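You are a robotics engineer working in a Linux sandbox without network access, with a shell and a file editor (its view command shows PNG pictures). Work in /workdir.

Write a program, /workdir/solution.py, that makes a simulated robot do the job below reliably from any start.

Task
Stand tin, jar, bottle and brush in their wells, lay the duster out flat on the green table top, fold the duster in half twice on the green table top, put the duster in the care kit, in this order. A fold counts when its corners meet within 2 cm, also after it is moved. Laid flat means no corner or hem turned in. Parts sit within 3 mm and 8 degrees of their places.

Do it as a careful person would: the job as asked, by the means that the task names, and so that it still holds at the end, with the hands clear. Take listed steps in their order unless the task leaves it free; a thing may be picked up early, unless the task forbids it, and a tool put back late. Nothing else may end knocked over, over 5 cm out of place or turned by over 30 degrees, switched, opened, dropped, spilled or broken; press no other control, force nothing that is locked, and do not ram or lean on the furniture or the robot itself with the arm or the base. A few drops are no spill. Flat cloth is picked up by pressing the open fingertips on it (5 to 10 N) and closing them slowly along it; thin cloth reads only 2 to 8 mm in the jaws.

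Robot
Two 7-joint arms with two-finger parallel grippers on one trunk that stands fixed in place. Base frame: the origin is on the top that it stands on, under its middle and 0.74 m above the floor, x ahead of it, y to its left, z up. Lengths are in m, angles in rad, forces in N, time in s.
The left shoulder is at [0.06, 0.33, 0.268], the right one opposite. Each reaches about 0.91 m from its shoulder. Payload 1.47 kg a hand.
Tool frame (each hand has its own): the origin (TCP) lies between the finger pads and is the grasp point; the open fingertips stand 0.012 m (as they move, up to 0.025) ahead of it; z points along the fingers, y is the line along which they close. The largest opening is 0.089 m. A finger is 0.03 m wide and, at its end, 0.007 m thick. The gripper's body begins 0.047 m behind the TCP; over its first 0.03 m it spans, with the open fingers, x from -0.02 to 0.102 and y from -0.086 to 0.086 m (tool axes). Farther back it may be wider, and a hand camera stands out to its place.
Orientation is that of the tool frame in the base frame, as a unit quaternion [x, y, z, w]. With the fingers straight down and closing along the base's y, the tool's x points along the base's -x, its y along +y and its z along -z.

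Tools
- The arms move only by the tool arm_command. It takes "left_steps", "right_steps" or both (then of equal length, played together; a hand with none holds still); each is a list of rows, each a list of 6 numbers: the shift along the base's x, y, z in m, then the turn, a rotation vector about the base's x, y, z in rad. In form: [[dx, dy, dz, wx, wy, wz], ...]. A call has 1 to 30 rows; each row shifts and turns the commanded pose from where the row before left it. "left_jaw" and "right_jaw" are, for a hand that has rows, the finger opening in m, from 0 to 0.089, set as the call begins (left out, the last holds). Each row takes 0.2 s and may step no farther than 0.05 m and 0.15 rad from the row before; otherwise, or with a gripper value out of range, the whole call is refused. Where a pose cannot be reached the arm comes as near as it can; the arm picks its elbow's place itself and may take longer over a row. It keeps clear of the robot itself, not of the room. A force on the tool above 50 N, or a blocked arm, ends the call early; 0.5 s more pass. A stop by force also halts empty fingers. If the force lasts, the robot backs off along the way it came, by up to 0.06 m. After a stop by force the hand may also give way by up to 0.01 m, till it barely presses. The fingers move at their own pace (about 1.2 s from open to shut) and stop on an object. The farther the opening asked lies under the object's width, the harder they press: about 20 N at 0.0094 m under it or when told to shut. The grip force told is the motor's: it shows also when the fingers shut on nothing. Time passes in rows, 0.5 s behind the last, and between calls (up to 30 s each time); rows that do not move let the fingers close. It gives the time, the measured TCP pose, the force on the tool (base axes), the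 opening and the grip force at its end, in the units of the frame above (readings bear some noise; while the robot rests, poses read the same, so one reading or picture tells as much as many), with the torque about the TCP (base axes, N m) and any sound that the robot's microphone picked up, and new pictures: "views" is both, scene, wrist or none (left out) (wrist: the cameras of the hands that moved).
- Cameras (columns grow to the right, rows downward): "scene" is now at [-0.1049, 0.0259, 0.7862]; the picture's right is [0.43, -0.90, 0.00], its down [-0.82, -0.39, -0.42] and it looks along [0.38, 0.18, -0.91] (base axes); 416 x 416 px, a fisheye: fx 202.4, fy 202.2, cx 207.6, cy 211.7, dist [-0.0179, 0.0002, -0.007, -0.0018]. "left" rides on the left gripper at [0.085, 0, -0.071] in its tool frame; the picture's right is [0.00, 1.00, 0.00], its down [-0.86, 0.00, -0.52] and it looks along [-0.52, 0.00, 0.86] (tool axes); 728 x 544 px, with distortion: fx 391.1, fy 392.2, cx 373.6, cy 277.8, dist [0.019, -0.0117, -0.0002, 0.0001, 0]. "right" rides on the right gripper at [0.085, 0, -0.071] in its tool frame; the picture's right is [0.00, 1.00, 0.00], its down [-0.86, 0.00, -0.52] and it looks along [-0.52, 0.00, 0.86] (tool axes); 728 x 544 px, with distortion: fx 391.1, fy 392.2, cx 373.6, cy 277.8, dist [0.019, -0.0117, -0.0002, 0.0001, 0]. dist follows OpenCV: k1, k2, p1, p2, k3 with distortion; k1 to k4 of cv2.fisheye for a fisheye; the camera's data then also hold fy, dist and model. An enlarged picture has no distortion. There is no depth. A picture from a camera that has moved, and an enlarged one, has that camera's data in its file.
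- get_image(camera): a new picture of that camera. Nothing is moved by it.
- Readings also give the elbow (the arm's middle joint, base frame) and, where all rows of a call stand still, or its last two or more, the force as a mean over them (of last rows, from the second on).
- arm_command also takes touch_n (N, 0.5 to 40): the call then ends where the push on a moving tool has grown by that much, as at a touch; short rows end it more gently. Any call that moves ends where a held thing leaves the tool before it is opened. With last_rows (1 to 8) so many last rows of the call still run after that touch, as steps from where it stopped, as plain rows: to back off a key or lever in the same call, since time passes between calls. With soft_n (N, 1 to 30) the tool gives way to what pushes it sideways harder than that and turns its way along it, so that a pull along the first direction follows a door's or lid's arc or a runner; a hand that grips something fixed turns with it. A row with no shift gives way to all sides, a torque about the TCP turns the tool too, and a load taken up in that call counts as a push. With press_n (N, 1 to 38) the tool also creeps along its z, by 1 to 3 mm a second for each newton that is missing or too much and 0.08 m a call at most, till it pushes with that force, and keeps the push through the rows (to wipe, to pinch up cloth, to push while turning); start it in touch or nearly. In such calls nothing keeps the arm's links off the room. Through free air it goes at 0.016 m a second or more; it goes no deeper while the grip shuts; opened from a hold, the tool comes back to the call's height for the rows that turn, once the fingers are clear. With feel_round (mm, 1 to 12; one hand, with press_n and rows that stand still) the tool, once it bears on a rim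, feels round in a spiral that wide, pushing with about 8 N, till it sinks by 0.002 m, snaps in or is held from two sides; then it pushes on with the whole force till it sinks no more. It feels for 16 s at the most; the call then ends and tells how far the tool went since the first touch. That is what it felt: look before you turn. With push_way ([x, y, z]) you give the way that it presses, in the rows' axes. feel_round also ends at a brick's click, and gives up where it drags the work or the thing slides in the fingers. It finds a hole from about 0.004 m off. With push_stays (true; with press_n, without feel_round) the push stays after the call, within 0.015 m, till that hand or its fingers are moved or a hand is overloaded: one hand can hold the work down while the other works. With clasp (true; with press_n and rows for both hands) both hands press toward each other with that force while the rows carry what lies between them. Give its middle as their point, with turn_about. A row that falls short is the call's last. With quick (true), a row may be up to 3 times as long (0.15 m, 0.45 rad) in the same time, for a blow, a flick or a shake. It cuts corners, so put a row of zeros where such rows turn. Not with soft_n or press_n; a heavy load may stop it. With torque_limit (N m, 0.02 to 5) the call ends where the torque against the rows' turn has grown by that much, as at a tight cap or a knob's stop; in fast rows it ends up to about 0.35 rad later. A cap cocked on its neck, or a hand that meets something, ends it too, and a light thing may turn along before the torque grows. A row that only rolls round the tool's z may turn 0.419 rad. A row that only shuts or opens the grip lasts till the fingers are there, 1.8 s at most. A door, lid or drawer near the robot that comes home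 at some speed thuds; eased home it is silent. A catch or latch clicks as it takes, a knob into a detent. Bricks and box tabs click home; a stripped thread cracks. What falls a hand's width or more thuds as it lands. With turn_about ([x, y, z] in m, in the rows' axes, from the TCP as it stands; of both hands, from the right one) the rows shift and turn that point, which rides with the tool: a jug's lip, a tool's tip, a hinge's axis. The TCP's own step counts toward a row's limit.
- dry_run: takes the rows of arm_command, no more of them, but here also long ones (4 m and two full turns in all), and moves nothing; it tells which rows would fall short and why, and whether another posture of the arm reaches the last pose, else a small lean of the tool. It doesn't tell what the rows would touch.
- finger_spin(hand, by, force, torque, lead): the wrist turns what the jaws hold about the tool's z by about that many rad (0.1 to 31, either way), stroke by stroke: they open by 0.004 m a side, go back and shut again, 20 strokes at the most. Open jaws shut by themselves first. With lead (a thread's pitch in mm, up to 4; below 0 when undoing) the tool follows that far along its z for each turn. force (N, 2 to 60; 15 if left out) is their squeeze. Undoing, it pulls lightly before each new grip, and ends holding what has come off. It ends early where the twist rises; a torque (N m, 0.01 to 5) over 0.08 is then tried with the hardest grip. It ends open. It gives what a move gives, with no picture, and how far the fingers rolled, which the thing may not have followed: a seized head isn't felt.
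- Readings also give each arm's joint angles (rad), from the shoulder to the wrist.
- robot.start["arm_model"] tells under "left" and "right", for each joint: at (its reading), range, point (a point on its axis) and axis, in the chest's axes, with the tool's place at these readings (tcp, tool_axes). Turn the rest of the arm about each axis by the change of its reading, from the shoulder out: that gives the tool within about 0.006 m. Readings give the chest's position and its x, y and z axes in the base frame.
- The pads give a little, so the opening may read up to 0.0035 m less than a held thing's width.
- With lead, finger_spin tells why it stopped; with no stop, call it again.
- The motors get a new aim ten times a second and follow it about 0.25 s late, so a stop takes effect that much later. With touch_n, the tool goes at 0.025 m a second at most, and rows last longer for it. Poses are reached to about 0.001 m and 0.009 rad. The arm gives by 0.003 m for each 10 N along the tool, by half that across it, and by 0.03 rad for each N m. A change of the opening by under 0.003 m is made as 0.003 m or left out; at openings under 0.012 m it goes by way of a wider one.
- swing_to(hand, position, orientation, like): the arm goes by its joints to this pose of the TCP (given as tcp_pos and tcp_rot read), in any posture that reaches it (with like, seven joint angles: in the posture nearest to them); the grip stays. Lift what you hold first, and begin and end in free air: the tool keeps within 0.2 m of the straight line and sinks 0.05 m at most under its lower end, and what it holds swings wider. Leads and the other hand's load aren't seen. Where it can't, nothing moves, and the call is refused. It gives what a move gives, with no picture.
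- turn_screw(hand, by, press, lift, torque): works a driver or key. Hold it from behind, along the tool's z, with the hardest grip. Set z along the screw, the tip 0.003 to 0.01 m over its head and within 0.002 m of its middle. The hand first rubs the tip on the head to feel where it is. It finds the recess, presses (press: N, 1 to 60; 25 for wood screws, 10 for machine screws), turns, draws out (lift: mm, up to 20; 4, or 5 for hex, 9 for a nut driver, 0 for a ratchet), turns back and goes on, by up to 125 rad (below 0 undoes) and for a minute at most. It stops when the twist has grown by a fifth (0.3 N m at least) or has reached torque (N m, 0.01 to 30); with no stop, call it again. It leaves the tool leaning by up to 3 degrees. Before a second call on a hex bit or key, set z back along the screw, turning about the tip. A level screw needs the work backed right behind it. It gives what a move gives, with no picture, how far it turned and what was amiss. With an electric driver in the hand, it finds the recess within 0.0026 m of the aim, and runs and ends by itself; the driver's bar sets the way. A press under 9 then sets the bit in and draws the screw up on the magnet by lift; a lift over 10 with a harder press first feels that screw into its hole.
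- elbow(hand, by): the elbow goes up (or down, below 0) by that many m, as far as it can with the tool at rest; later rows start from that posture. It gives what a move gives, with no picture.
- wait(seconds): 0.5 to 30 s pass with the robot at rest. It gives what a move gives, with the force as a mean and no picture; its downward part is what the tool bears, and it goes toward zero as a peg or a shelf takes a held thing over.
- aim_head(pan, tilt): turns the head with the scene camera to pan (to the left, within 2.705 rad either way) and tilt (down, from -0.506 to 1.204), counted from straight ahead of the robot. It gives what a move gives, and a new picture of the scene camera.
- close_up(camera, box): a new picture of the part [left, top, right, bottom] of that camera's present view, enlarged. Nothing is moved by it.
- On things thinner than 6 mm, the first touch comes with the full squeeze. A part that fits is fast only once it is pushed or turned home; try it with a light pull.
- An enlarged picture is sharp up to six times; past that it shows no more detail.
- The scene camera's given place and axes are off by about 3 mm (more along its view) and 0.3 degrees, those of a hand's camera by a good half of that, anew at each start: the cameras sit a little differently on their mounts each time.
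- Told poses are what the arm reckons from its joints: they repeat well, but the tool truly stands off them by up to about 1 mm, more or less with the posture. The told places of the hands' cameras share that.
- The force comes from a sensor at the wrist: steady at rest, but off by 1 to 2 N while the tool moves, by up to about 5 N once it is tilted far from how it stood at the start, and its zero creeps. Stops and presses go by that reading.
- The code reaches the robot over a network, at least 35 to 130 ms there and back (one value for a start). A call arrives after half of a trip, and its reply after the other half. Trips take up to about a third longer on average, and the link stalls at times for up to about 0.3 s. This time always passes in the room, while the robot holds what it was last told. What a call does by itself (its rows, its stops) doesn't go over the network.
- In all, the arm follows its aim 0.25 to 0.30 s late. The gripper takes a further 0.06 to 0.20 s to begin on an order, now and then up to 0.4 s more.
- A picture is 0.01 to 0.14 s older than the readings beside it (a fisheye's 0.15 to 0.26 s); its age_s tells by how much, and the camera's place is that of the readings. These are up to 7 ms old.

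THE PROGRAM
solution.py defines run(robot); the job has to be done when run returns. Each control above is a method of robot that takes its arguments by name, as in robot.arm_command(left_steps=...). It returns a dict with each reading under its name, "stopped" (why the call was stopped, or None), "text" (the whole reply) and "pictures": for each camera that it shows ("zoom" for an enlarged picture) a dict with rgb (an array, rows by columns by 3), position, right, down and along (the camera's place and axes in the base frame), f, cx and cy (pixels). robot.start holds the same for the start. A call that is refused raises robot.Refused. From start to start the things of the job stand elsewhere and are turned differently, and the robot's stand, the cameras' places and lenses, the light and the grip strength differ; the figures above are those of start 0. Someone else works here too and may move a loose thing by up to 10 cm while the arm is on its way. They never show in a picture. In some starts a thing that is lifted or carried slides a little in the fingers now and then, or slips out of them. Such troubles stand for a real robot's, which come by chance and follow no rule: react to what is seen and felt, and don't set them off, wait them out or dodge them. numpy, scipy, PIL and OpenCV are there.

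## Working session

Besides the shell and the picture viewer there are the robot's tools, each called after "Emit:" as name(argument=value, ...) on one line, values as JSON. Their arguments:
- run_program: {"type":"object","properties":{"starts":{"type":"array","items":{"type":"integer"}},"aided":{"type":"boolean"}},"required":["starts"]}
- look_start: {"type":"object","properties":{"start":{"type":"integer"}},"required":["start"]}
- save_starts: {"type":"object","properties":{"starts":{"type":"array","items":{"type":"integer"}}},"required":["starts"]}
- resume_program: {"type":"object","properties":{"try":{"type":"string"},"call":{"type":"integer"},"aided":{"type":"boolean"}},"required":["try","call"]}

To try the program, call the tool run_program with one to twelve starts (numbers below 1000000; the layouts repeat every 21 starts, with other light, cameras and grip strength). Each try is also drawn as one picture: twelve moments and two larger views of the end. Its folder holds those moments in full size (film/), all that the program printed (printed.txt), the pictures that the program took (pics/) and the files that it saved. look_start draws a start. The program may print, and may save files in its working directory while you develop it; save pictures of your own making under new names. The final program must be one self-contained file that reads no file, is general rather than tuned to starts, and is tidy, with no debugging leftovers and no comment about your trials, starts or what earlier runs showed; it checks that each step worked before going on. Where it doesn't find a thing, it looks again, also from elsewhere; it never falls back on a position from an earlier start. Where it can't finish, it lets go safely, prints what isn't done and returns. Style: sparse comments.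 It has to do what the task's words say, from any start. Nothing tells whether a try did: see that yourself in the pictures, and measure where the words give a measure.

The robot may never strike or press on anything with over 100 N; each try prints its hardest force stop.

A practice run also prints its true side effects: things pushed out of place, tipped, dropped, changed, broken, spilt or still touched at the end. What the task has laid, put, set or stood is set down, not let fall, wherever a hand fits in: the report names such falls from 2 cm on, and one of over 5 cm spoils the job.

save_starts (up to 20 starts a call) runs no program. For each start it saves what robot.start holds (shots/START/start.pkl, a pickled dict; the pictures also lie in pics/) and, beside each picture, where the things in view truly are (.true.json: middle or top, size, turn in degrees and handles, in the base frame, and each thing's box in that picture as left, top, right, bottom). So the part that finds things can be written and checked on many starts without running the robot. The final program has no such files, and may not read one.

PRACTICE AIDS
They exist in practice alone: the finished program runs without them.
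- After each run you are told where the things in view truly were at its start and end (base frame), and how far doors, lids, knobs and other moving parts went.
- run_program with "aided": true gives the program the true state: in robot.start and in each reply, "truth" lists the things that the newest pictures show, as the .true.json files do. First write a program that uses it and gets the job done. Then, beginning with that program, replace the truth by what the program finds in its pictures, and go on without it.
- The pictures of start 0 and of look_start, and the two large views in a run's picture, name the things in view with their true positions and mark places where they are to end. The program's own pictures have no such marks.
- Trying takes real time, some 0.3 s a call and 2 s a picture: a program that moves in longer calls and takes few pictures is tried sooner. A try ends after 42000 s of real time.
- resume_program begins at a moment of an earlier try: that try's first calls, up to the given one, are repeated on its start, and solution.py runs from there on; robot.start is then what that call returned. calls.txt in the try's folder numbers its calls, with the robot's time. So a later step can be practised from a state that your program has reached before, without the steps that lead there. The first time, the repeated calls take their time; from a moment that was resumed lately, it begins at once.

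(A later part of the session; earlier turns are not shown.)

```bash
cd /workdir && ls && wc -l src/*.py && cat src/10_head.py src/20_arm.py src/30_rig.py
```

```text
dev
pics
runs
shots
solution.py
src
start0
viz
  109 src/10_head.py
  142 src/20_arm.py
  270 src/30_rig.py
  173 src/40_view.py
  135 src/45_models.py
  146 src/50_lookout.py
  278 src/60_items.py
  161 src/65_outline.py
  236 src/70_hands.py
  188 src/80_flatten.py
  184 src/85_fold.py
    7 src/90_run.py
 2029 total
"""Pack a leather care kit: four things into their wells, then the duster laid flat, folded twice and put in."""
import contextlib
import copy
import functools
import itertools

import cv2
import numpy as np
from scipy import ndimage
from scipy.optimize import least_squares
from scipy.spatial.distance import cdist
from scipy.spatial.transform import Rotation

HANDS = ("left", "right")
UP = np.array([0.0, 0.0, 1.0])
STILL = [0.0] * 6


class Retry(Exception):
    """A step went wrong in a way that a new look may mend."""


class GiveUp(Exception):
    """The job cannot be finished."""


def other(hand):
    return "right" if hand == "left" else "left"


def wrap(angle):
    return (angle + np.pi) % (2 * np.pi) - np.pi


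def norm(v):
    return float(np.linalg.norm(v))


def unit(v):
    return np.asarray(v, float) / (np.linalg.norm(v, axis=-1, keepdims=True) + 1e-12)


def heading(angle):
    return np.array([np.cos(angle), np.sin(angle)])


def angle_of(v):
    return float(np.arctan2(v[1], v[0]))


def perp(v):
    v = np.asarray(v)
    return np.stack([-v[..., 1], v[..., 0]], -1)


def cross2(a, b):
    return a[..., 0] * b[..., 1] - a[..., 1] * b[..., 0]


def at(xy, z):
    xy = np.asarray(xy, float)[..., :2]
    return np.concatenate([xy, np.broadcast_to(z, xy.shape[:-1])[..., None]], -1)


def turned(rotvec):
    return cv2.Rodrigues(np.asarray(rotvec, float))[0]


def rotvec_of(R):
    return Rotation.from_matrix(R).as_rotvec()


def placed(points, pose):
    """Points of a thing's own frame, for the thing at pose (x, y, yaw)."""
    points = np.array(points, float)
    points[..., :2] = points[..., :1] * heading(pose[2]) + points[..., 1:2] * perp(heading(pose[2])) + pose[:2]
    return points


def local(points, pose):
    d = np.asarray(points, float)[..., :2] - pose[:2]
    return np.stack([d @ heading(pose[2]), d @ perp(heading(pose[2]))], -1)


def down(yaw, pitch=0.0):
    """Fingers down, the camera's side toward yaw; pitch tips the fingers toward that side."""
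    return turned(yaw * UP) @ turned([0, -pitch, 0]) @ np.diag([1.0, -1.0, -1.0])


def upright(xy, yaw=0.0, z=0.0):
    return at(xy, z), turned(yaw * UP)


def lean(R):
    return float(np.arccos(np.clip(abs(R[2, 2]), 0, 1)))


def compose(a, b):
    return a[0] + a[1] @ b[0], a[1] @ b[1]


def inverse(a):
    return -a[1].T @ a[0], a[1].T


def tip_length(opening):
    return np.sqrt(0.055 ** 2 - (opening / 2 - 0.009) ** 2) - 0.03


# ---------------------------------------------------------------- arms and clearance

def beads(*bars):
    """Spheres (x, y, z, radius) along bars given as (start, end, radius, count)."""
    return np.vstack([np.c_[np.linspace(a, b, n), np.full(n, r)] for a, b, r, n in bars])


def hand_spheres(p, R, opening):
    w, tip = opening / 2, tip_length(opening)
    bars = [((0.045, 0, -0.095), (0.075, 0, -0.078), 0.01, 3), ((0.086, 0, -0.066), (0.086, 0, -0.066), 0.021, 1),
            ((0, -0.02, -0.105), (0, 0.02, -0.105), 0.04, 2)]
    for s in (-1, 1):
        bars += [((-0.011, s * (w + 0.003), tip - 0.004), (0.011, s * (w + 0.003), tip - 0.004), 0.004, 4),
                 ((-0.008, s * (w + 0.006), tip - 0.02), (0.008, s * (w + 0.006), tip - 0.02), 0.008, 2),
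                 ((0, s * (w + 0.012), tip - 0.04), (0, s * (w + 0.024), tip - 0.064), 0.015, 3),
                 ((0, s * (w / 2 + 0.044), -0.068), (0, s * 0.045, -0.09), 0.018, 2)]
    s = beads(*bars)
    s[:, :3] = s[:, :3] @ R.T + p
    return s


TRUNK = beads(((0, 0, 0.03), (0, 0, 0.09), 0.05, 3), ((0.04, 0, 0.12), (0.04, 0, 0.12), 0.035, 1),
              ((-0.005, 0, 0.13), (-0.11, 0, 0.76), 0.028, 18))
ARM_BEADS = 27
LENS = np.array([0.085, 0.0, -0.071])


def gap(a, b):
    return float((cdist(a[:, :3], b[:, :3]) - a[:, 3:] - b[:, 3]).min()) if len(a) and len(b) else 1.0


class Arm:
    def __init__(self, model, chest):
        self.q0, self.limits = np.array(model["at"]), np.array(model["range"])
        self.points, self.axes = np.array(model["point"]) + chest, unit(model["axis"])
        self.tcp = np.array(model["tcp"]) + chest
        self.tool = Rotation.from_matrix(np.array(model["tool_axes"]).T).as_matrix()
        self.shoulder = self.points[1]
        self.side = np.sign(self.shoulder[1])

    def fk(self, q):
        R, t, P, A = np.eye(3), np.zeros(3), np.empty((7, 3)), np.empty((7, 3))
        for i in range(7):
            P[i], A[i] = R @ self.points[i] + t, R @ self.axes[i]
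            R = R @ turned(self.axes[i] * (q[i] - self.q0[i]))
            t = P[i] - R @ self.points[i]
        return R @ self.tcp + t, R @ self.tool, P, A

    def bearing(self, p):
        return angle_of(np.asarray(p)[:2] - self.shoulder[:2])

    def reach(self, p):
        return norm(np.asarray(p)[:2] - self.shoulder[:2])

    def converge(self, q, p, R, swivel=None, rounds=6):
        """Least joint motion from q to the pose; with swivel, the elbow leans that far toward the trunk."""
        for _ in range(rounds):
            p0, R0, P, A = self.fk(q)
            J = np.vstack([np.cross(A, p0 - P).T, 0.3 * A.T])
            e = np.r_[p - p0, 0.3 * cv2.Rodrigues(R @ R0.T)[0].ravel()]
            if swivel is not None:
                ahead = unit(P[5] - P[1])
                normal = turned(self.side * swivel * ahead) @ unit(np.cross(UP, ahead))
                J = np.vstack([J, 0.3 * (np.cross(A, P[3] - P) @ normal) * (np.arange(7) < 3)])
                e = np.r_[e, -0.2 * normal @ (P[3] - P[1])]
            if norm(e) < 3e-4:
                return q
            dq = J.T @ np.linalg.solve(J @ J.T + 1e-5 * np.eye(len(e)), e)
            q = q + dq * min(1.0, 0.4 / np.abs(dq).max())
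        return None

    def posture(self, p, R, swivel):
        """Elbow-up joint angles for a pose, or None."""
        wrist = p - 0.247 * R[:, 2]
        far = np.clip(self.reach(wrist) / 0.65, 0, 1)
        q = np.array([-self.side * self.bearing(wrist), 1.6 * far ** 2 - 0.7, 0.0, 2.9 - 1.7 * far, 0.0, 1.0, 0.0])
        q[6] = rotvec_of(self.fk(q)[1].T @ R)[2] * np.sign(self.axes[6] @ self.tool[:, 2])
        q = self.converge(q, p, R, swivel, 30)
        if q is None:
            return None
        q = np.r_[wrap(q[:3]), q[3], wrap(q[4]), q[5], wrap(q[6])]
        flipped = np.r_[wrap(q[0] + np.pi), -q[1], wrap(q[2] + np.pi), q[3:]]
        return min((q, flipped), key=lambda v: abs(v[0]) + abs(v[2]))

    def swivel(self, q):
        P = self.fk(q)[2]
        ahead = unit(P[5] - P[1])
        aside = unit(np.cross(UP, ahead))
        return self.side * np.arctan2((P[1] - P[3]) @ aside, (P[3] - P[1]) @ np.cross(ahead, aside))

    def tucked(self, q):
        """The left elbow can swing out to the wall or in to the trunk: a posture nearer the middle, or None."""
        swivel = self.swivel(q) if self.side > 0 else 0.0
        if abs(q[1]) < 0.4 and swivel > (0.15 if q[3] < 2.85 else 0.35):
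            return self.converge(q, *self.fk(q)[:2], swivel + 0.2 + 0.7 * (0.4 - abs(q[1])), 20)
        if swivel > 0.7 and gap(self.spheres(q, 0.0)[0][5:], TRUNK) < 0.052:
            return self.converge(q, *self.fk(q)[:2], swivel - 0.18, 20)

    def advance(self, q, p, R):
        tucked = self.tucked(q)
        return self.converge(q if tucked is None else tucked, p, R)

    def slack(self, q):
        return float(min((q - self.limits[:, 0]).min(), (self.limits[:, 1] - q).min(), q[3] - 0.5, 3.13 - q[3]))

    def spheres(self, q, opening):
        """Spheres of the upper arm, of the forearm and of the hand."""
        p, R, P, A = self.fk(q)
        S, E, W = P[1], P[3], P[5]
        up, fore = unit(P[2] - S), A[4] * np.sign(A[4] @ (W - E))
        s, e, bend = -0.095 * self.side * A[1], 0.095 * self.side * A[3], W - 0.26 * fore
        upper = beads((at(S, 0.04), S, 0.048, 6), (S + s, S + s + 0.11 * up, 0.046, 3),
                      (S + 0.13 * up, E, 0.048, 4), (E + e / 2, E + e, 0.046, 2))
        lower = beads((bend + e, bend, 0.045, 3), (W - 0.2 * fore, W, 0.044, 5),
                      (P[6] - 0.09 * R[:, 2], P[6] + 0.02 * R[:, 2], 0.041, 4))
        return upper, lower, hand_spheres(p, R, opening)


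def line(start, *stops, step=0.04, turn=0.13, long_way=False, least=1):
    """Poses along straight legs, without the start; long_way turns the other way about the vertical."""
    poses, (p0, R0) = [], start
    for p, R in stops:
        yaw = wrap(angle_of(R[:, 1]) - angle_of(R0[:, 1]))
        if long_way and abs(yaw) > 0.5:
            yaw -= 2 * np.pi * np.sign(yaw)
        rest = rotvec_of(turned(-yaw * UP) @ R @ R0.T)
        n = int(max(least, np.ceil(norm(p - p0) / step), np.ceil((np.hypot(yaw, norm(rest)) + abs(rest[2])) / turn)))
        poses += [(p0 + (p - p0) * t, turned(yaw * t * UP) @ turned(rest * t) @ R0) for t in np.arange(1, n + 1) / n]
        p0, R0 = p, R
    return poses


def together(start, *stops, **pace):
    """Paths of equal length for the hands of these {hand: pose} stops."""
    paths = {hand: [] for hand in start}
    for a, b in zip((start,) + stops, stops):
        count = max(len(line(a[hand], b[hand], **pace)) for hand in start)
        for hand in start:
            paths[hand] += line(a[hand], b[hand], least=count, **pace)
    return paths


KIT_HALF, KIT_TOP = np.array([0.1525, 0.102]), 0.03
TRAY, TRAY_HALF, TRAY_FLOOR = np.array([0.0505, 0.0]), np.array([0.095, 0.095]), 0.005
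INSERT, INSERT_HALF, INSERT_TOP = np.array([-0.0985, 0.0]), np.array([0.047, 0.095]), 0.024
WELL_FLOOR, WELL_PLAY = 0.012, 0.00075


class Rig:
    """The robot, with what is known of the room and moves that keep clear of it."""

    def __init__(self, robot):
        self.robot, self.state = robot, dict(robot.start)
        chest = np.array(self.state["chest position"])
        self.arms = {h: Arm(self.state["arm_model"][h], chest) for h in HANDS}
        self.aims = {hand: self.pose(hand) for hand in HANDS}
        self.table = None
        self.kit, self.berth, self.leeway = None, 0.0, 0.0
        self.things = {}

    def call(self, name, **arguments):
        reply = getattr(self.robot, name)(**arguments)
        self.state.update(reply)
        if "clock" in reply:
            for hand in HANDS:
                self.follow(hand, reply.get("stopped") or "press_n" in arguments)
        if "passed its limit" in reply["text"]:
            hand = "left" if "(left hand)" in reply["text"] else "right"
            self.things[f"bump {len(self.things)}"] = hand_spheres(*self.pose(hand), self.opening(hand))
            raise Retry(f"the {hand} hand met something")
        if "was blocked" in reply["text"]:
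            raise Retry("an arm was blocked")
        return reply

    def follow(self, hand, lost):
        """Rows add to the commanded pose, and the readings scatter round it: keep a mean."""
        (p, R), (now, S) = self.aims[hand], self.pose(hand)
        turn = rotvec_of(S @ R.T)
        share = 1.0 if lost or norm(now - p) > 0.0025 or norm(turn) > 0.02 else 0.25
        self.aims[hand] = p + share * (now - p), turned(share * turn) @ R

    def pose(self, hand):
        return np.array(self.state[hand + "_tcp_pos"]), Rotation.from_quat(self.state[hand + "_tcp_rot"]).as_matrix()

    def joints(self, hand):
        return np.array(self.state[hand + "_joint angles"])

    def opening(self, hand):
        return self.state[hand + "_opening"]

    def force(self, hand):
        return np.array(self.state[hand + "_contact_force"])

    def ground(self, s):
        """Height of what lies under each sphere."""
        if self.kit is None:
            return np.zeros(len(s))
        where, r = local(s, self.kit), s[:, 3:]
        height = np.where((np.abs(where) < KIT_HALF + r + self.berth).all(1), KIT_TOP, 0.0)
        height[(np.abs(where - TRAY) < TRAY_HALF - r).all(1)] = TRAY_FLOOR
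        height[(np.abs(where - INSERT) < INSERT_HALF - r).all(1)] = INSERT_TOP
        return height

    def room(self, hand, q, opening, partner=None, ignore=None):
        """Spare clearance of a posture, below zero where it is too near to anything."""
        arm = self.arms[hand]
        upper, lower, tool = arm.spheres(q, opening)
        if partner is None:
            partner = self.body(other(hand))
        moving = np.vstack([upper[5:], lower, tool])
        things = [s for name, s in self.things.items() if name != ignore]
        wide = min(self.table[3] - 0.005 - (moving[:, 1] + moving[:, 3]).max(),
                   gap(moving, TRUNK) - 0.015, gap(upper[5:], TRUNK) - 0.032, gap(moving, partner) - 0.01,
                   gap(tool, partner[:ARM_BEADS]) - 0.035, gap(moving[:-len(tool)], partner[ARM_BEADS:]) - 0.035,
                   gap(np.vstack([lower[3:], tool]), upper[:9]) - 0.01)
        return min(wide + self.leeway, (arm.slack(q) - 0.04) / 10,
                   (tool[:, :2] - tool[:, 3:] - [-0.06, min(self.table[2], -0.4) - 0.11]).min(),
                   self.table[1] + 0.12 - (tool[:, 0] + tool[:, 3]).max(),
                   gap(tool, np.vstack(things)) - 0.004 if things else 1.0,
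                   (tool[:, 2] - tool[:, 3] * 0.9 - self.ground(tool)).min() + 0.002,
                   (lower[:, 2] - lower[:, 3]).min() - 0.05)

    def body(self, hand, q=None, opening=None):
        return np.vstack(self.arms[hand].spheres(self.joints(hand) if q is None else q,
                                                 self.opening(hand) if opening is None else opening))

    def trace(self, hand, q, poses, opening, partner=None, ignore=None):
        """The postures along a path, or None if one is out of reach or too near to something."""
        partner = self.body(other(hand)) if partner is None else partner
        floor, postures = min(0.0, self.room(hand, q, opening, partner, ignore) - 0.001), []
        for p, R in poses:
            q = self.arms[hand].advance(q, p, R)
            if q is None or self.room(hand, q, opening, partner, ignore) < floor:
                return None
            postures.append(q)
        return postures

    def trace_both(self, paths, start=None, opening=0.01, strict=False, give=0.0):
        """The postures at the end of paths played together, or None."""
        def room():
            return min(self.room(hand, q[hand], opening, self.body(other(hand), q[other(hand)], opening)) for hand in paths)

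        q = {hand: self.joints(hand) for hand in HANDS} | (start or {})
        floor = 0.0 if strict else min(-give, room() - 0.001)
        for poses in zip(*paths.values()):
            for hand, pose in zip(paths, poses):
                q[hand] = self.arms[hand].advance(q[hand], *pose)
                if q[hand] is None:
                    return None
            if room() < floor:
                return None
        return q

    def postures(self, hand, p, R, opening, partner=None, ignore=None):
        for swivel in (0.8, 1.0, 0.55, 0.3, 0.0, -0.3) if hand == "left" else (0.0, -0.35, 0.35, -0.7, 0.7):
            q = self.arms[hand].posture(p, R, swivel)
            if q is None:
                return
            if self.room(hand, q, opening, partner, ignore) >= 0:
                yield q

    def set_elbow(self, hand, q):
        now, wanted = (self.arms[hand].fk(v)[2][3, 2] for v in (self.joints(hand), q))
        self.call("elbow", hand=hand, by=float(wanted - now))

    def rows_ahead(self, path):
        """Tuck the left elbow in if need be; gives how many poses of its path it can follow before it needs that again."""
        arm, q = self.arms["left"], self.joints("left")
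        tucked = arm.tucked(q)
        if tucked is not None and self.room("left", tucked, self.opening("left")) > -0.01:
            self.set_elbow("left", tucked)
            q = self.joints("left")
        limit, slack = max(self.table[3], self.leftmost(q) + 0.002), min(-0.01, arm.slack(q) - 0.02)
        for count, pose in enumerate(path, 1):
            q = arm.converge(q, *pose)
            if q is None or self.leftmost(q) > limit or arm.slack(q) < slack:
                if count == 1:
                    raise Retry("the left arm could meet the wall")
                return count - 1
            if arm.tucked(q) is not None:
                return count
        return len(path)

    def leftmost(self, q):
        spheres = self.body("left", q)[5:ARM_BEADS]
        return (spheres[:, 1] + spheres[:, 3]).max()

    def glide(self, paths, jaws=None, **options):
        """Follow poses with one hand or both; the paths are of equal length."""
        stops = [dict(zip(paths, poses)) for poses in zip(*paths.values())]
        paths = together({hand: self.aims[hand] for hand in paths}, *stops, step=0.049, turn=0.148)
        while True:
            count = self.rows_ahead(paths["left"][:30]) if "left" in paths else 30
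            arguments = {hand + "_jaw": float(w) for hand, w in (jaws or {}).items()}
            for hand, path in paths.items():
                chain = [self.aims[hand]] + path[:count]
                rows = np.array([np.r_[b[0] - a[0], rotvec_of(b[1] @ a[1].T)] for a, b in zip(chain, chain[1:])])
                rows[0] /= max(1.0, norm(rows[0, :3]) / 0.0495, norm(rows[0, 3:]) / 0.149)
                arguments[hand + "_steps"], self.aims[hand] = rows.tolist(), chain[-1]
            reply = self.call("arm_command", **arguments, **options)
            paths, jaws = {hand: path[count:] for hand, path in paths.items()}, None
            if reply["stopped"] or not all(paths.values()):
                return reply

    def move(self, hand, p, R=None, step=0.04, jaw=None, **options):
        start = self.aims[hand]
        path = line(start, (np.asarray(p, float), start[1] if R is None else R), step=step)
        return self.glide({hand: path}, None if jaw is None else {hand: jaw}, **options)

    def shift(self, hand, by, **options):
        return self.move(hand, self.aims[hand][0] + by, **options)

    def set_jaws(self, jaws, rows=1, **options):
        arguments = {hand + "_steps": [STILL] * rows for hand in jaws}
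        return self.call("arm_command", **arguments, **{hand + "_jaw": float(w) for hand, w in jaws.items()}, **options)

    def arrived(self, hand, p, R, within=0.006):
        now = self.pose(hand)
        return norm(now[0] - p) < within and norm(rotvec_of(now[1] @ R.T)) < 0.06

    def travel(self, hand, p, R, jaw=None, suits=lambda q: True):
        """Take an empty hand to a pose, in a posture that suits what is to follow. False if there is no way."""
        def go(*goal):
            return self.go_straight(hand, *goal) or self.go_by_joints(hand, *goal)

        def squeeze(*goal):
            self.leeway = 0.01
            try:
                return go(*goal)
            finally:
                self.leeway = 0.0

        arm, goal = self.arms[hand], (np.asarray(p, float), R, jaw, suits)
        if go(*goal):
            return True
        if not any(suits(q) for q in self.postures(hand, *goal[:2], jaw or self.opening(hand))):
            return False
        hubs = [(at(arm.shoulder[:2] + 0.36 * heading(way), 0.25), down(way)) for way in (arm.bearing(p), -0.2 * arm.side)]
        return (self.get_clear(hand) and go(*goal) or any(go(*hub) and go(*goal) for hub in hubs)
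                or squeeze(*goal) or any(squeeze(*hub) and squeeze(*goal) for hub in hubs))

    def get_clear(self, hand):
        """Ease a cramped arm away from what it is near, by small moves. False if none was needed or found."""
        def room(q):
            return -1.0 if q is None else self.room(hand, q, self.opening(hand)) + 0.002 * min(arm.slack(q), 0.4)

        arm, moved = self.arms[hand], False
        for _ in range(6):
            (p, R), q = self.aims[hand], self.joints(hand)
            steps = [(p + 0.02 * unit(way), R) for way in itertools.product((-1, 0, 1), (-1, 0, 1), (0, 1)) if any(way)]
            step = max(steps + [(p, turned(yaw * UP) @ R) for yaw in (-0.25, 0.25)],
                       key=lambda pose: room(arm.converge(q, *pose)) + 0.05 * pose[0][2])
            raised = arm.converge(q, p, R, arm.swivel(q) - np.clip(arm.swivel(q), -0.2, 0.2), 20) if abs(arm.swivel(q)) > 0.35 else q
            gains = [room(v) - room(q) for v in (arm.converge(q, *step), raised)]
            if room(q) > 0.02 or max(gains) < 0.001:
                break
            moved = True
            if gains[0] > gains[1]:
                self.move(hand, *step)
            else:
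                self.set_elbow(hand, raised)
        return moved

    def go_straight(self, hand, p, R, jaw=None, suits=lambda q: True):
        start, opening = self.pose(hand), max(self.opening(hand), jaw or 0.0)
        near = norm(start[0][:2] - p[:2]) < 0.03 and norm(rotvec_of(R @ start[1].T)) < 0.4
        for level, long_way in itertools.product((0.0,) * near + (0.14, 0.22), (False, True)):
            top = max(level, min(start[0][2], p[2]))
            stops = [(at(start[0], top), start[1])] * bool(start[0][2] < top - 0.005)
            stops += [(at(p, top), R)] * bool(p[2] < top - 0.005)
            path = line(start, *stops, (p, R), long_way=long_way)
            postures = self.trace(hand, self.joints(hand), path, opening)
            if postures and self.room(hand, postures[-1], jaw or opening) >= 0 and suits(postures[-1]):
                self.glide({hand: path}, None if jaw is None else {hand: jaw})
                return self.arrived(hand, p, R) and suits(self.joints(hand))
        return False

    def go_by_joints(self, hand, p, R, jaw=None, suits=lambda q: True):
        opening = jaw or self.opening(hand)
        for level in (0.17, 0.24, 0.32):
            top = (at(p, max(p[2], level)), R)
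            descent = line(top, (p, R))
            for q in self.postures(hand, *top, opening):
                postures = self.trace(hand, q, descent, opening)
                if postures and suits(postures[-1]) and self.swing(hand, q, *top, level):
                    if self.trace(hand, self.joints(hand), descent, opening):
                        self.move(hand, p, R, jaw=jaw)
                        return self.arrived(hand, p, R) and suits(self.joints(hand))
        return False

    def swing(self, hand, goal, p, R, level):
        start, opening, partner = self.pose(hand), self.opening(hand), self.body(other(hand))
        rise = line(start, (at(start[0], max(start[0][2], level)), start[1]))
        postures = self.trace(hand, self.joints(hand), rise, opening)
        if not postures:
            return False
        q, arm = postures[-1], self.arms[hand]
        floor = min(0.0, self.room(hand, q, opening) - 0.002)
        for t in np.linspace(0, 1, 14):
            between = q + t * (goal - q)
            if self.room(hand, between, opening, partner) < floor or arm.fk(between)[0][2] < 0.13:
                return False
        if start[0][2] < level - 0.005:
            self.glide({hand: rise})
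        try:
            self.call("swing_to", hand=hand, position=p.tolist(), like=goal.tolist(),
                      orientation=Rotation.from_matrix(R).as_quat().tolist())
        except self.robot.Refused:
            return False
        return self.arrived(hand, p, R)
```

```bash
cd /workdir && cat src/65_outline.py src/70_hands.py
```

```text
# ---------------------------------------------------------------- the duster's outline

SIDE, CELL = 0.289, 0.0015


class Corner:
    """A convex bend of the outline. Its quality tells how much it looks like one of the cloth's own corners."""

    def __init__(self, rim, index):
        def legs(near, far):
            steps = np.arange(int(near / CELL), int(far / CELL))
            return [rim[(index + sign * steps) % len(rim)] for sign in (1, -1)]

        self.index, self.point = index, rim[index]
        near, far = ([unit(leg.mean(0) - self.point) for leg in legs(*span)] for span in ((0.008, 0.02), (0.03, 0.055)))
        self.angle, tip = (np.arccos(np.clip(a @ b, -1, 1)) for a, b in (far, near))
        self.inward = unit(perp(far[0] - far[1]))
        bent = max(abs(cross2(a, b)) for a, b in zip(near, far))
        square = np.interp(np.degrees(self.angle), [25, 60, 80, 98, 125, 160], [0.55, 0.6, 1.0, 1.0, 0.35, 0.1])
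        self.quality = square * np.interp(tip - self.angle, [0.15, 0.7], [1.0, 0.7]) * np.interp(bent, [0.15, 0.5], [1.0, 0.8])


class Outline:
    def __init__(self, grid, mask):
        self.grid, self.mask, self.points = grid, mask, grid[mask]
        self.area, self.centre = mask.sum() * CELL ** 2, grid[mask].mean(0)
        self.depth = ndimage.distance_transform_edt(mask) * CELL
        rim = max(cv2.findContours(mask.astype(np.uint8), cv2.RETR_EXTERNAL, cv2.CHAIN_APPROX_NONE)[0], key=len)[:, 0]
        rim = ndimage.gaussian_filter1d(grid[rim[:, 1], rim[:, 0]], 0.8, axis=0, mode="wrap")
        rim = rim if cross2(rim, np.roll(rim, -1, 0)).sum() > 0 else rim[::-1]
        run = np.r_[0, np.linalg.norm(np.diff(rim, axis=0), axis=1).cumsum()]
        self.rim = rim = np.stack([np.interp(np.arange(0, run[-1], CELL), run, v) for v in rim.T], -1)
        bend = sum(np.arctan2(cross2(a, b), (a * b).sum(1))
                   for a, b in ((rim - np.roll(rim, k, 0), np.roll(rim, -k, 0) - rim) for k in (6, 20))) / 2
        peaks = np.flatnonzero((bend == ndimage.maximum_filter1d(bend, 41, mode="wrap")) & (bend > 0.4))
        self.corners = [Corner(rim, index) for index in peaks]

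    def inside(self, points):
        """How deep in the outline the points lie."""
        where = (np.asarray(points) - self.grid[0, 0]) / CELL
        return ndimage.map_coordinates(self.depth, np.moveaxis(np.atleast_2d(where), -1, 0), order=1)

    def waviness(self, a, b):
        """How far the rim between two corners strays from a straight line."""
        rim, count = np.roll(self.rim, -a.index, 0), (b.index - a.index) % len(self.rim)
        return min(np.abs(cross2(part - a.point, unit(b.point - a.point))).max() for part in (rim[:count + 1], rim[count:]))

    def chord(self, a, b):
        """The ends of the outline's chord on the line through two points."""
        points = a + np.arange(-0.2, 0.5, 0.001)[:, None] * unit(b - a)
        inside = self.inside(points) > CELL / 2
        return points[inside][[0, -1]] if inside.any() else np.array([a, a])

    def quad(self):
        """The four points of the rim that reach farthest toward the corners of its box, counterclockwise."""
        yaw = np.radians(cv2.minAreaRect(self.rim.astype(np.float32))[2])
        return np.array([self.rim[(self.rim @ heading(yaw + (k + 0.5) * np.pi / 2)).argmax()] for k in range(4)])

    def size(self):
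        """The sides of its box, the shorter first."""
        return np.sort(cv2.minAreaRect(self.rim.astype(np.float32))[1])

    def frame(self):
        """The points where the hems, drawn on straight, would meet."""
        quad, found = self.quad(), []
        for k, point in enumerate(quad):
            normals, offsets = [], []
            for step in (1, -1):
                along, way = unit(quad[(k + step) % 4] - point), self.rim - point
                hem = self.rim[(np.abs(way @ along - 0.075) < 0.045) & (np.abs(way @ perp(along)) < 0.03)]
                normals.append(np.linalg.svd(hem - hem.mean(0), full_matrices=False)[2][1] if len(hem) > 20 else perp(along))
                offsets.append(normals[-1] @ (hem.mean(0) if len(hem) > 20 else point))
            found.append(np.linalg.lstsq(normals, offsets, rcond=None)[0])
        return np.array(found)

    def shortfalls(self):
        """How far the rim stays behind each of those points."""
        frame = self.frame()
        outs = unit(frame - self.centre)
        return (frame * outs).sum(1) - (self.rim @ outs.T).max(0)

    def widths(self):
        """From hem to hem, at several places along each pair of hems."""
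        a, b, c, d = self.frame()
        return np.array([[norm(np.diff(self.chord(p + t * (q - p), s + t * (r - s)), axis=0)) for t in np.linspace(0.1, 0.9, 8)]
                         for p, q, r, s in ((a, b, c, d), (b, c, d, a))])


def sides_of(quad):
    return np.linalg.norm(np.roll(quad, -1, 0) - quad, axis=1)


def cloth_in(view, points, kit):
    """How far the points show cloth, with the pale sheen on its folds, and how far they are in sight."""
    (orange, seen), warm = view.sample("orange", points), view.sample("warm", points)[0]
    sheen = ndimage.binary_dilation(orange > 0.5, iterations=3) & ~box(KIT_HALF)(local(points, kit))
    return np.where(sheen, warm, orange), seen


def outline_in(views, grid, kit):
    """The cloth's outline from these views, or None, and the points of it that border on what is not in sight."""
    hits, seen = np.zeros((2,) + grid.shape[:2], np.float32)
    for view in views:
        more, shown = cloth_in(view, at(grid, 0.003 + TRAY_FLOOR * box(KIT_HALF)(local(grid, kit))), kit)
        hits, seen = np.where((shown > 0.99) & (seen <= 0.99), more, hits), np.maximum(seen, shown)
    labels, count = ndimage.label(ndimage.binary_opening(hits > 0.5, iterations=1))
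    if not count:
        return None, []
    mask = ndimage.binary_fill_holes(labels == 1 + np.bincount(labels.ravel())[1:].argmax())
    if mask.sum() * CELL ** 2 < 0.002:
        return None, []
    return Outline(grid, mask), grid[ndimage.binary_dilation(mask, iterations=3) & ~mask & (seen < 0.99)]


def view_from_above(rig, spot, height):
    """A picture with the spot in the gap between the fingers."""
    for hand, yaw in itertools.product(HANDS, (0.0, -0.4, 0.4, -0.8)):
        R = down(yaw, 0.42)
        p = at(spot, height) - R @ LENS
        if rig.park(other(hand)) and rig.travel(hand, p, R, 0.089):
            return rig.look(hand)
    return rig.outlook("left", *PARKED["left"])


def overlook(rig, height=0.46):
    """The duster's whole outline as it lies now."""
    x0, x1, y0, y1 = rig.table + [0, 0.08, 0, 0]
    y0 = min(y0, rig.kit[1] - 0.2)
    grid = plan_grid([(x0 + x1) / 2, (y0 + y1) / 2], [(x1 - x0) / 2, (y1 - y0) / 2], CELL)
    spot = rig.cloth.mean(0) if len(rig.cloth) else np.array([0.35, 0.15])
    views, outline = [], None
    for elsewhere in ([0.35, 0.15], [0.35, -0.15], [0.25, 0.25], [0.45, 0.0]):
        views.append(view_from_above(rig, np.clip(spot, [0.3, -0.32], [0.5, 0.25]), height))
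        rig.extend_table(views[-1])
        rig.fit_kit(views[-1])
        outline, cut = outline_in(views, grid, rig.kit)
        if outline and len(cut) < 20:
            break
        spot, height = (np.array(elsewhere), 0.46) if outline is None else ((cut.mean(0) + outline.centre) / 2, height)
    if outline is None or len(cut) > 150:
        raise Retry("the duster is not in sight")
    rig.cloth = outline.points[::40]
    return outline


def measure(rig, height):
    """The outline as seen from straight above its middle."""
    before, outline = rig.cloth.mean(0) if len(rig.cloth) else np.zeros(2), overlook(rig, height)
    return outline if norm(outline.centre - before) < 0.025 else overlook(rig, height)


def check_unmoved(rig, hands, outline):
    """From the waiting hands' cameras, see that the cloth under them still has this outline."""
    for hand in hands:
        grid = plan_grid(tips(rig, hand)[:2], 0.08, CELL)
        hits, seen = cloth_in(rig.look(hand), at(grid, 0.004), rig.kit)
        known, shown = outline.inside(grid) > 0, seen > 0.99
        if (known & (hits > 0.5) & shown).sum() < 0.7 * ((known | (hits > 0.5)) & shown).sum():
            raise Retry("the duster has moved")


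# ---------------------------------------------------------------- handling cloth

NOBODY = np.zeros((0, 4))


def tip_pose(point, R, opening=0.0):
    """The tool pose with the fingertips over a point and their lowest corner at its height."""
    return point + 0.015 * abs(R[2, 0]) * UP - tip_length(opening) * R[:, 2], R


def follows(rig, hand, q, poses, jaw):
    """Whether one arm can go down with open fingers to the third of these poses, and on with shut ones."""
    postures = rig.trace(hand, q, line(*poses[:3]), jaw, NOBODY) and rig.trace(hand, q, line(*poses), 0.01, NOBODY)
    return bool(postures) and (hand == "right" or all(abs(q[1]) > 0.25 and q[3] < 2.84 for q in postures))


class Errand:
    """One hand's poses for a move on the cloth: over it, just above it, and on with shut fingers."""

    def __init__(self, rig, hand, poses, jaw, paired=False):
        aside = [0, -0.12 * (paired and hand == "right"), 0]
        self.rig, self.hand, self.jaw = rig, hand, jaw
        self.poses = [(at(poses[0][0] + aside, 0.17), poses[0][1])] + poses

    def suits(self, q):
        return follows(self.rig, self.hand, q, self.poses, self.jaw)

    def postures(self):
        found = self.rig.postures(self.hand, *self.poses[0], self.jaw, NOBODY)
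        return list(itertools.islice(filter(self.suits, found), 3))


def stops_of(errands):
    return [dict(zip((errand.hand for errand in errands), poses)) for poses in zip(*(errand.poses for errand in errands))]


def agree(rig, errands, postures):
    stops, jaw = stops_of(errands), max(errand.jaw for errand in errands)
    return all(rig.trace_both(together(*part), postures, opening, strict=True)
               for part, opening in ((stops[:3], jaw), (stops, 0.01)))


def rehearse(rig, errands):
    """Postures from which the hands can play their errands together, or None."""
    if not all(errand.postures for errand in errands):
        return None
    if len(errands) == 1:
        rig.park(other(errands[0].hand))
    choices = itertools.product(*([(errand.hand, q) for q in errand.postures] for errand in errands))
    return next((choice for choice in map(dict, choices) if agree(rig, errands, choice)), None)


def get_ready(rig, errands):
    """Bring the empty hands over the cloth, in postures that suit their errands."""
    postures = rehearse(rig, errands)
    if postures is None:
        return False
    if len(errands) == 2:
        rig.park("right")
    for errand in errands:
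        def suits(q):
            return errand.suits(q) and agree(rig, errands, postures | {errand.hand: q})

        if not rig.travel(errand.hand, *errand.poses[0], errand.jaw, suits):
            return False
        postures[errand.hand] = rig.joints(errand.hand)
    play(rig, stops_of(errands)[1], jaws={errand.hand: errand.jaw for errand in errands})
    return True


def can_play(rig, *stops):
    return rig.trace_both(together({hand: rig.aims[hand] for hand in stops[0]}, *stops), give=0.01) is not None


def play(rig, *stops, step=0.04, jaws=None, **options):
    if not can_play(rig, *stops):
        raise Retry("the arms cannot make that move")
    paths = together({hand: rig.aims[hand] for hand in stops[0]}, *stops, step=step)
    reply = rig.glide(paths, jaws, **options)
    if not reply["stopped"] and any(norm(rig.pose(hand)[0] - path[-1][0]) > 0.02 for hand, path in paths.items()):
        raise Retry("an arm fell short")
    return reply


def convey(rig, *stops):
    """Play these stops; where one hand loses the cloth, the other takes it on."""
    for _ in range(3):
        if not play(rig, *stops, step=0.03)["stopped"]:
            return
        if not any(holding(rig, hand) for hand in stops[0]):
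            break
        nearest = np.argmin([sum(norm(p - rig.aims[hand][0]) for hand, (p, _) in stop.items()) for stop in stops])
        stops = stops[min(nearest + 1, len(stops) - 1):]
    raise Retry("the duster slipped from the fingers")


def press(rig, hands, force, **options):
    """Lower the fingers from just above the cloth till they press on it."""
    for _ in range(8):
        before = [rig.pose(hand)[0][2] for hand in hands]
        rig.call("arm_command", **{hand + "_steps": [STILL] * 5 for hand in hands}, press_n=force, push_way=[0, 0, -1], **options)
        if all(z - rig.pose(hand)[0][2] < 0.001 for hand, z in zip(hands, before)):
            return


def descend(rig, stop):
    paths = together({hand: rig.aims[hand] for hand in stop}, stop, step=0.01)
    if rig.glide(paths, touch_n=6)["stopped"] and max(tips(rig, hand)[2] for hand in stop) > 0.024:
        raise Retry("something is under the fingers")


def pinch(rig, hands, force):
    """Gather cloth between the pressing fingers. Only a last close from a narrow gap brings the full squeeze."""
    press(rig, hands, force)
    gaps = {hand: 0.005 for hand in hands}
    for _ in range(3):
        rig.set_jaws(gaps, 5, press_n=force, push_way=[0, 0, -1])
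        rig.set_jaws({hand: 0.0 for hand in gaps}, 4, press_n=force, push_way=[0, 0, -1])
        gaps = {hand: max(0.005, rig.opening(hand) + 0.0035) for hand in gaps if rig.state[hand + "_finger_force"] < 12}
        if not gaps:
            return


def take_up(rig, errands, force, tries=3):
    """Go down and pinch; fingers that come up empty try again from a wider gap."""
    for attempt in range(tries):
        stop, jaws = stops_of(errands)[2], {errand.hand: min(errand.jaw + 0.012 * attempt, 0.089) for errand in errands}
        if attempt:
            rig.glide({hand: [(p + 0.008 * UP, R)] for hand, (p, R) in stop.items()})
            rig.set_jaws(jaws)
        descend(rig, stop)
        pinch(rig, list(stop), force + 1.5 * attempt)
        jammed = [hand for hand in stop if rig.opening(hand) > 0.006]
        if jammed:
            rig.glide({hand: [(rig.aims[hand][0] + z * UP, rig.aims[hand][1]) for z in (0.006, 0.012, 0.012, 0.004)] for hand in jammed})
            weak = [hand for hand in jammed if holding(rig, hand) and rig.state[hand + "_finger_force"] < 12]
            if weak:
                pinch(rig, weak, 3)
        errands = [errand for errand in errands if not holding(rig, errand.hand)]
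        if not errands:
            return
    raise Retry("the duster is not between the fingers")


def unpinch(rig, ways, width, force, pull=None):
    """Undo a pinch: press, and part the fingers while each hand follows its way by half of that. A pull takes up slack."""
    press(rig, list(ways), force)
    for jaw in np.linspace(0, width, 1 + round(width / 0.012))[1:]:
        rows = {hand + "_steps": [STILL, [*(jaw - rig.opening(hand)) / 2 * way, 0, 0, 0, 0], STILL] for hand, way in ways.items()}
        rig.call("arm_command", **rows, **{hand + "_jaw": float(jaw) for hand in ways}, press_n=force, push_way=[0, 0, -1])
    if pull is not None:
        rows = {hand + "_steps": [[*(pull + 0.008 * way) / 5, 0, 0, 0, 0]] * 5 for hand, way in ways.items()}
        rig.call("arm_command", **rows, press_n=4, push_way=[0, 0, -1])
    rig.glide({hand: line(rig.aims[hand], (rig.aims[hand][0] + 0.085 * UP, rig.aims[hand][1]), least=6) for hand in ways})


def tilt_for(rig, hand, point):
    """How far the fingers should lean away from the shoulder, for the arm to reach this point and leave the other room."""
    tilt = np.interp(rig.arms[hand].reach(point) + 0.3 * max(point[2] - 0.12, 0), [0.17, 0.36, 0.58, 0.85], [-0.65, 0, 0, 0.6])
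    return max(tilt, np.interp(point[1] - point[0], [-0.26, -0.19], [0, 0.24])) if hand == "right" and point[1] > 0 else tilt


def pitch_for(rig, hand, point, yaw):
    """As much of that lean as keeps both fingertips at one height."""
    along = np.cos(yaw - rig.arms[hand].bearing(point))
    return np.clip(tilt_for(rig, hand, point) * along / (0.85 * along ** 2 + 0.15), -0.55, 0.55)


def level(rig, hand, point, yaw, opening=0.0):
    return tip_pose(point, down(yaw, pitch_for(rig, hand, point, yaw)), opening)


def leaning(rig, hand, point, yaw):
    axis = -perp(heading(rig.arms[hand].bearing(point)))
    return tip_pose(point, turned(at(tilt_for(rig, hand, point) * axis, 0.0)) @ down(yaw))


def tips(rig, hand):
    p, R = rig.aims[hand]
    return p + tip_length(0.0) * R[:, 2]


def tighten(rig, safe, most):
    """Draw the hands apart to a span that the cloth surely has, then on till it pulls; gives the span."""
    way = unit(at(tips(rig, "left") - tips(rig, "right"), 0.0))

    def span():
        return norm(tips(rig, "left") - tips(rig, "right"))

    def pull_at(goal):
        stop = {hand: (rig.aims[hand][0] + sign * (goal - span()) / 2 * way, rig.aims[hand][1]) for hand, sign in zip(HANDS, (1, -1))}
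        play(rig, stop)
        return (rig.force("right") - rig.force("left")) @ way / 2

    if safe < most - 0.01:
        slack = pull_at(safe - 0.01)
        for goal in np.arange(safe, most, 0.007):
            if pull_at(goal) > slack + 0.9:
                return goal - 0.008
    return most


def holding(rig, hand):
    return 0.0004 < rig.opening(hand) < 0.02


def firm(rig, hand):
    """Whether the fingers squeeze a whole ridge."""
    return 0.0012 < rig.opening(hand) < 0.006 and rig.state[hand + "_finger_force"] > 12


def release(rig):
    """Lower what the fingers may hold, open them and lift them clear."""
    def go(hand, by):
        path = line(rig.aims[hand], (rig.aims[hand][0] + by, rig.aims[hand][1]), step=0.02)
        while path and not rig.trace(hand, rig.joints(hand), path, 0.01):
            path.pop()
        with contextlib.suppress(Retry):
            if path:
                rig.glide({hand: path})

    shut = [hand for hand in HANDS if rig.opening(hand) < 0.025]
    for hand in (hand for hand in shut if holding(rig, hand)):
        go(hand, np.minimum([rig.table[1] - 0.1, 1, 1] - tips(rig, hand), 0) * (tips(rig, hand)[2] > 0.06))
    for hand in (hand for hand in shut if holding(rig, hand) and tips(rig, hand)[2] > 0.06):
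        go(hand, (0.045 - tips(rig, hand)[2]) * UP)
    if shut:
        rig.set_jaws({hand: 0.04 for hand in shut})
    for hand in HANDS:
        if tips(rig, hand)[2] < 0.09:
            go(hand, (0.1 - tips(rig, hand)[2]) * UP)
        with contextlib.suppress(Retry):
            rig.get_clear(hand)
```

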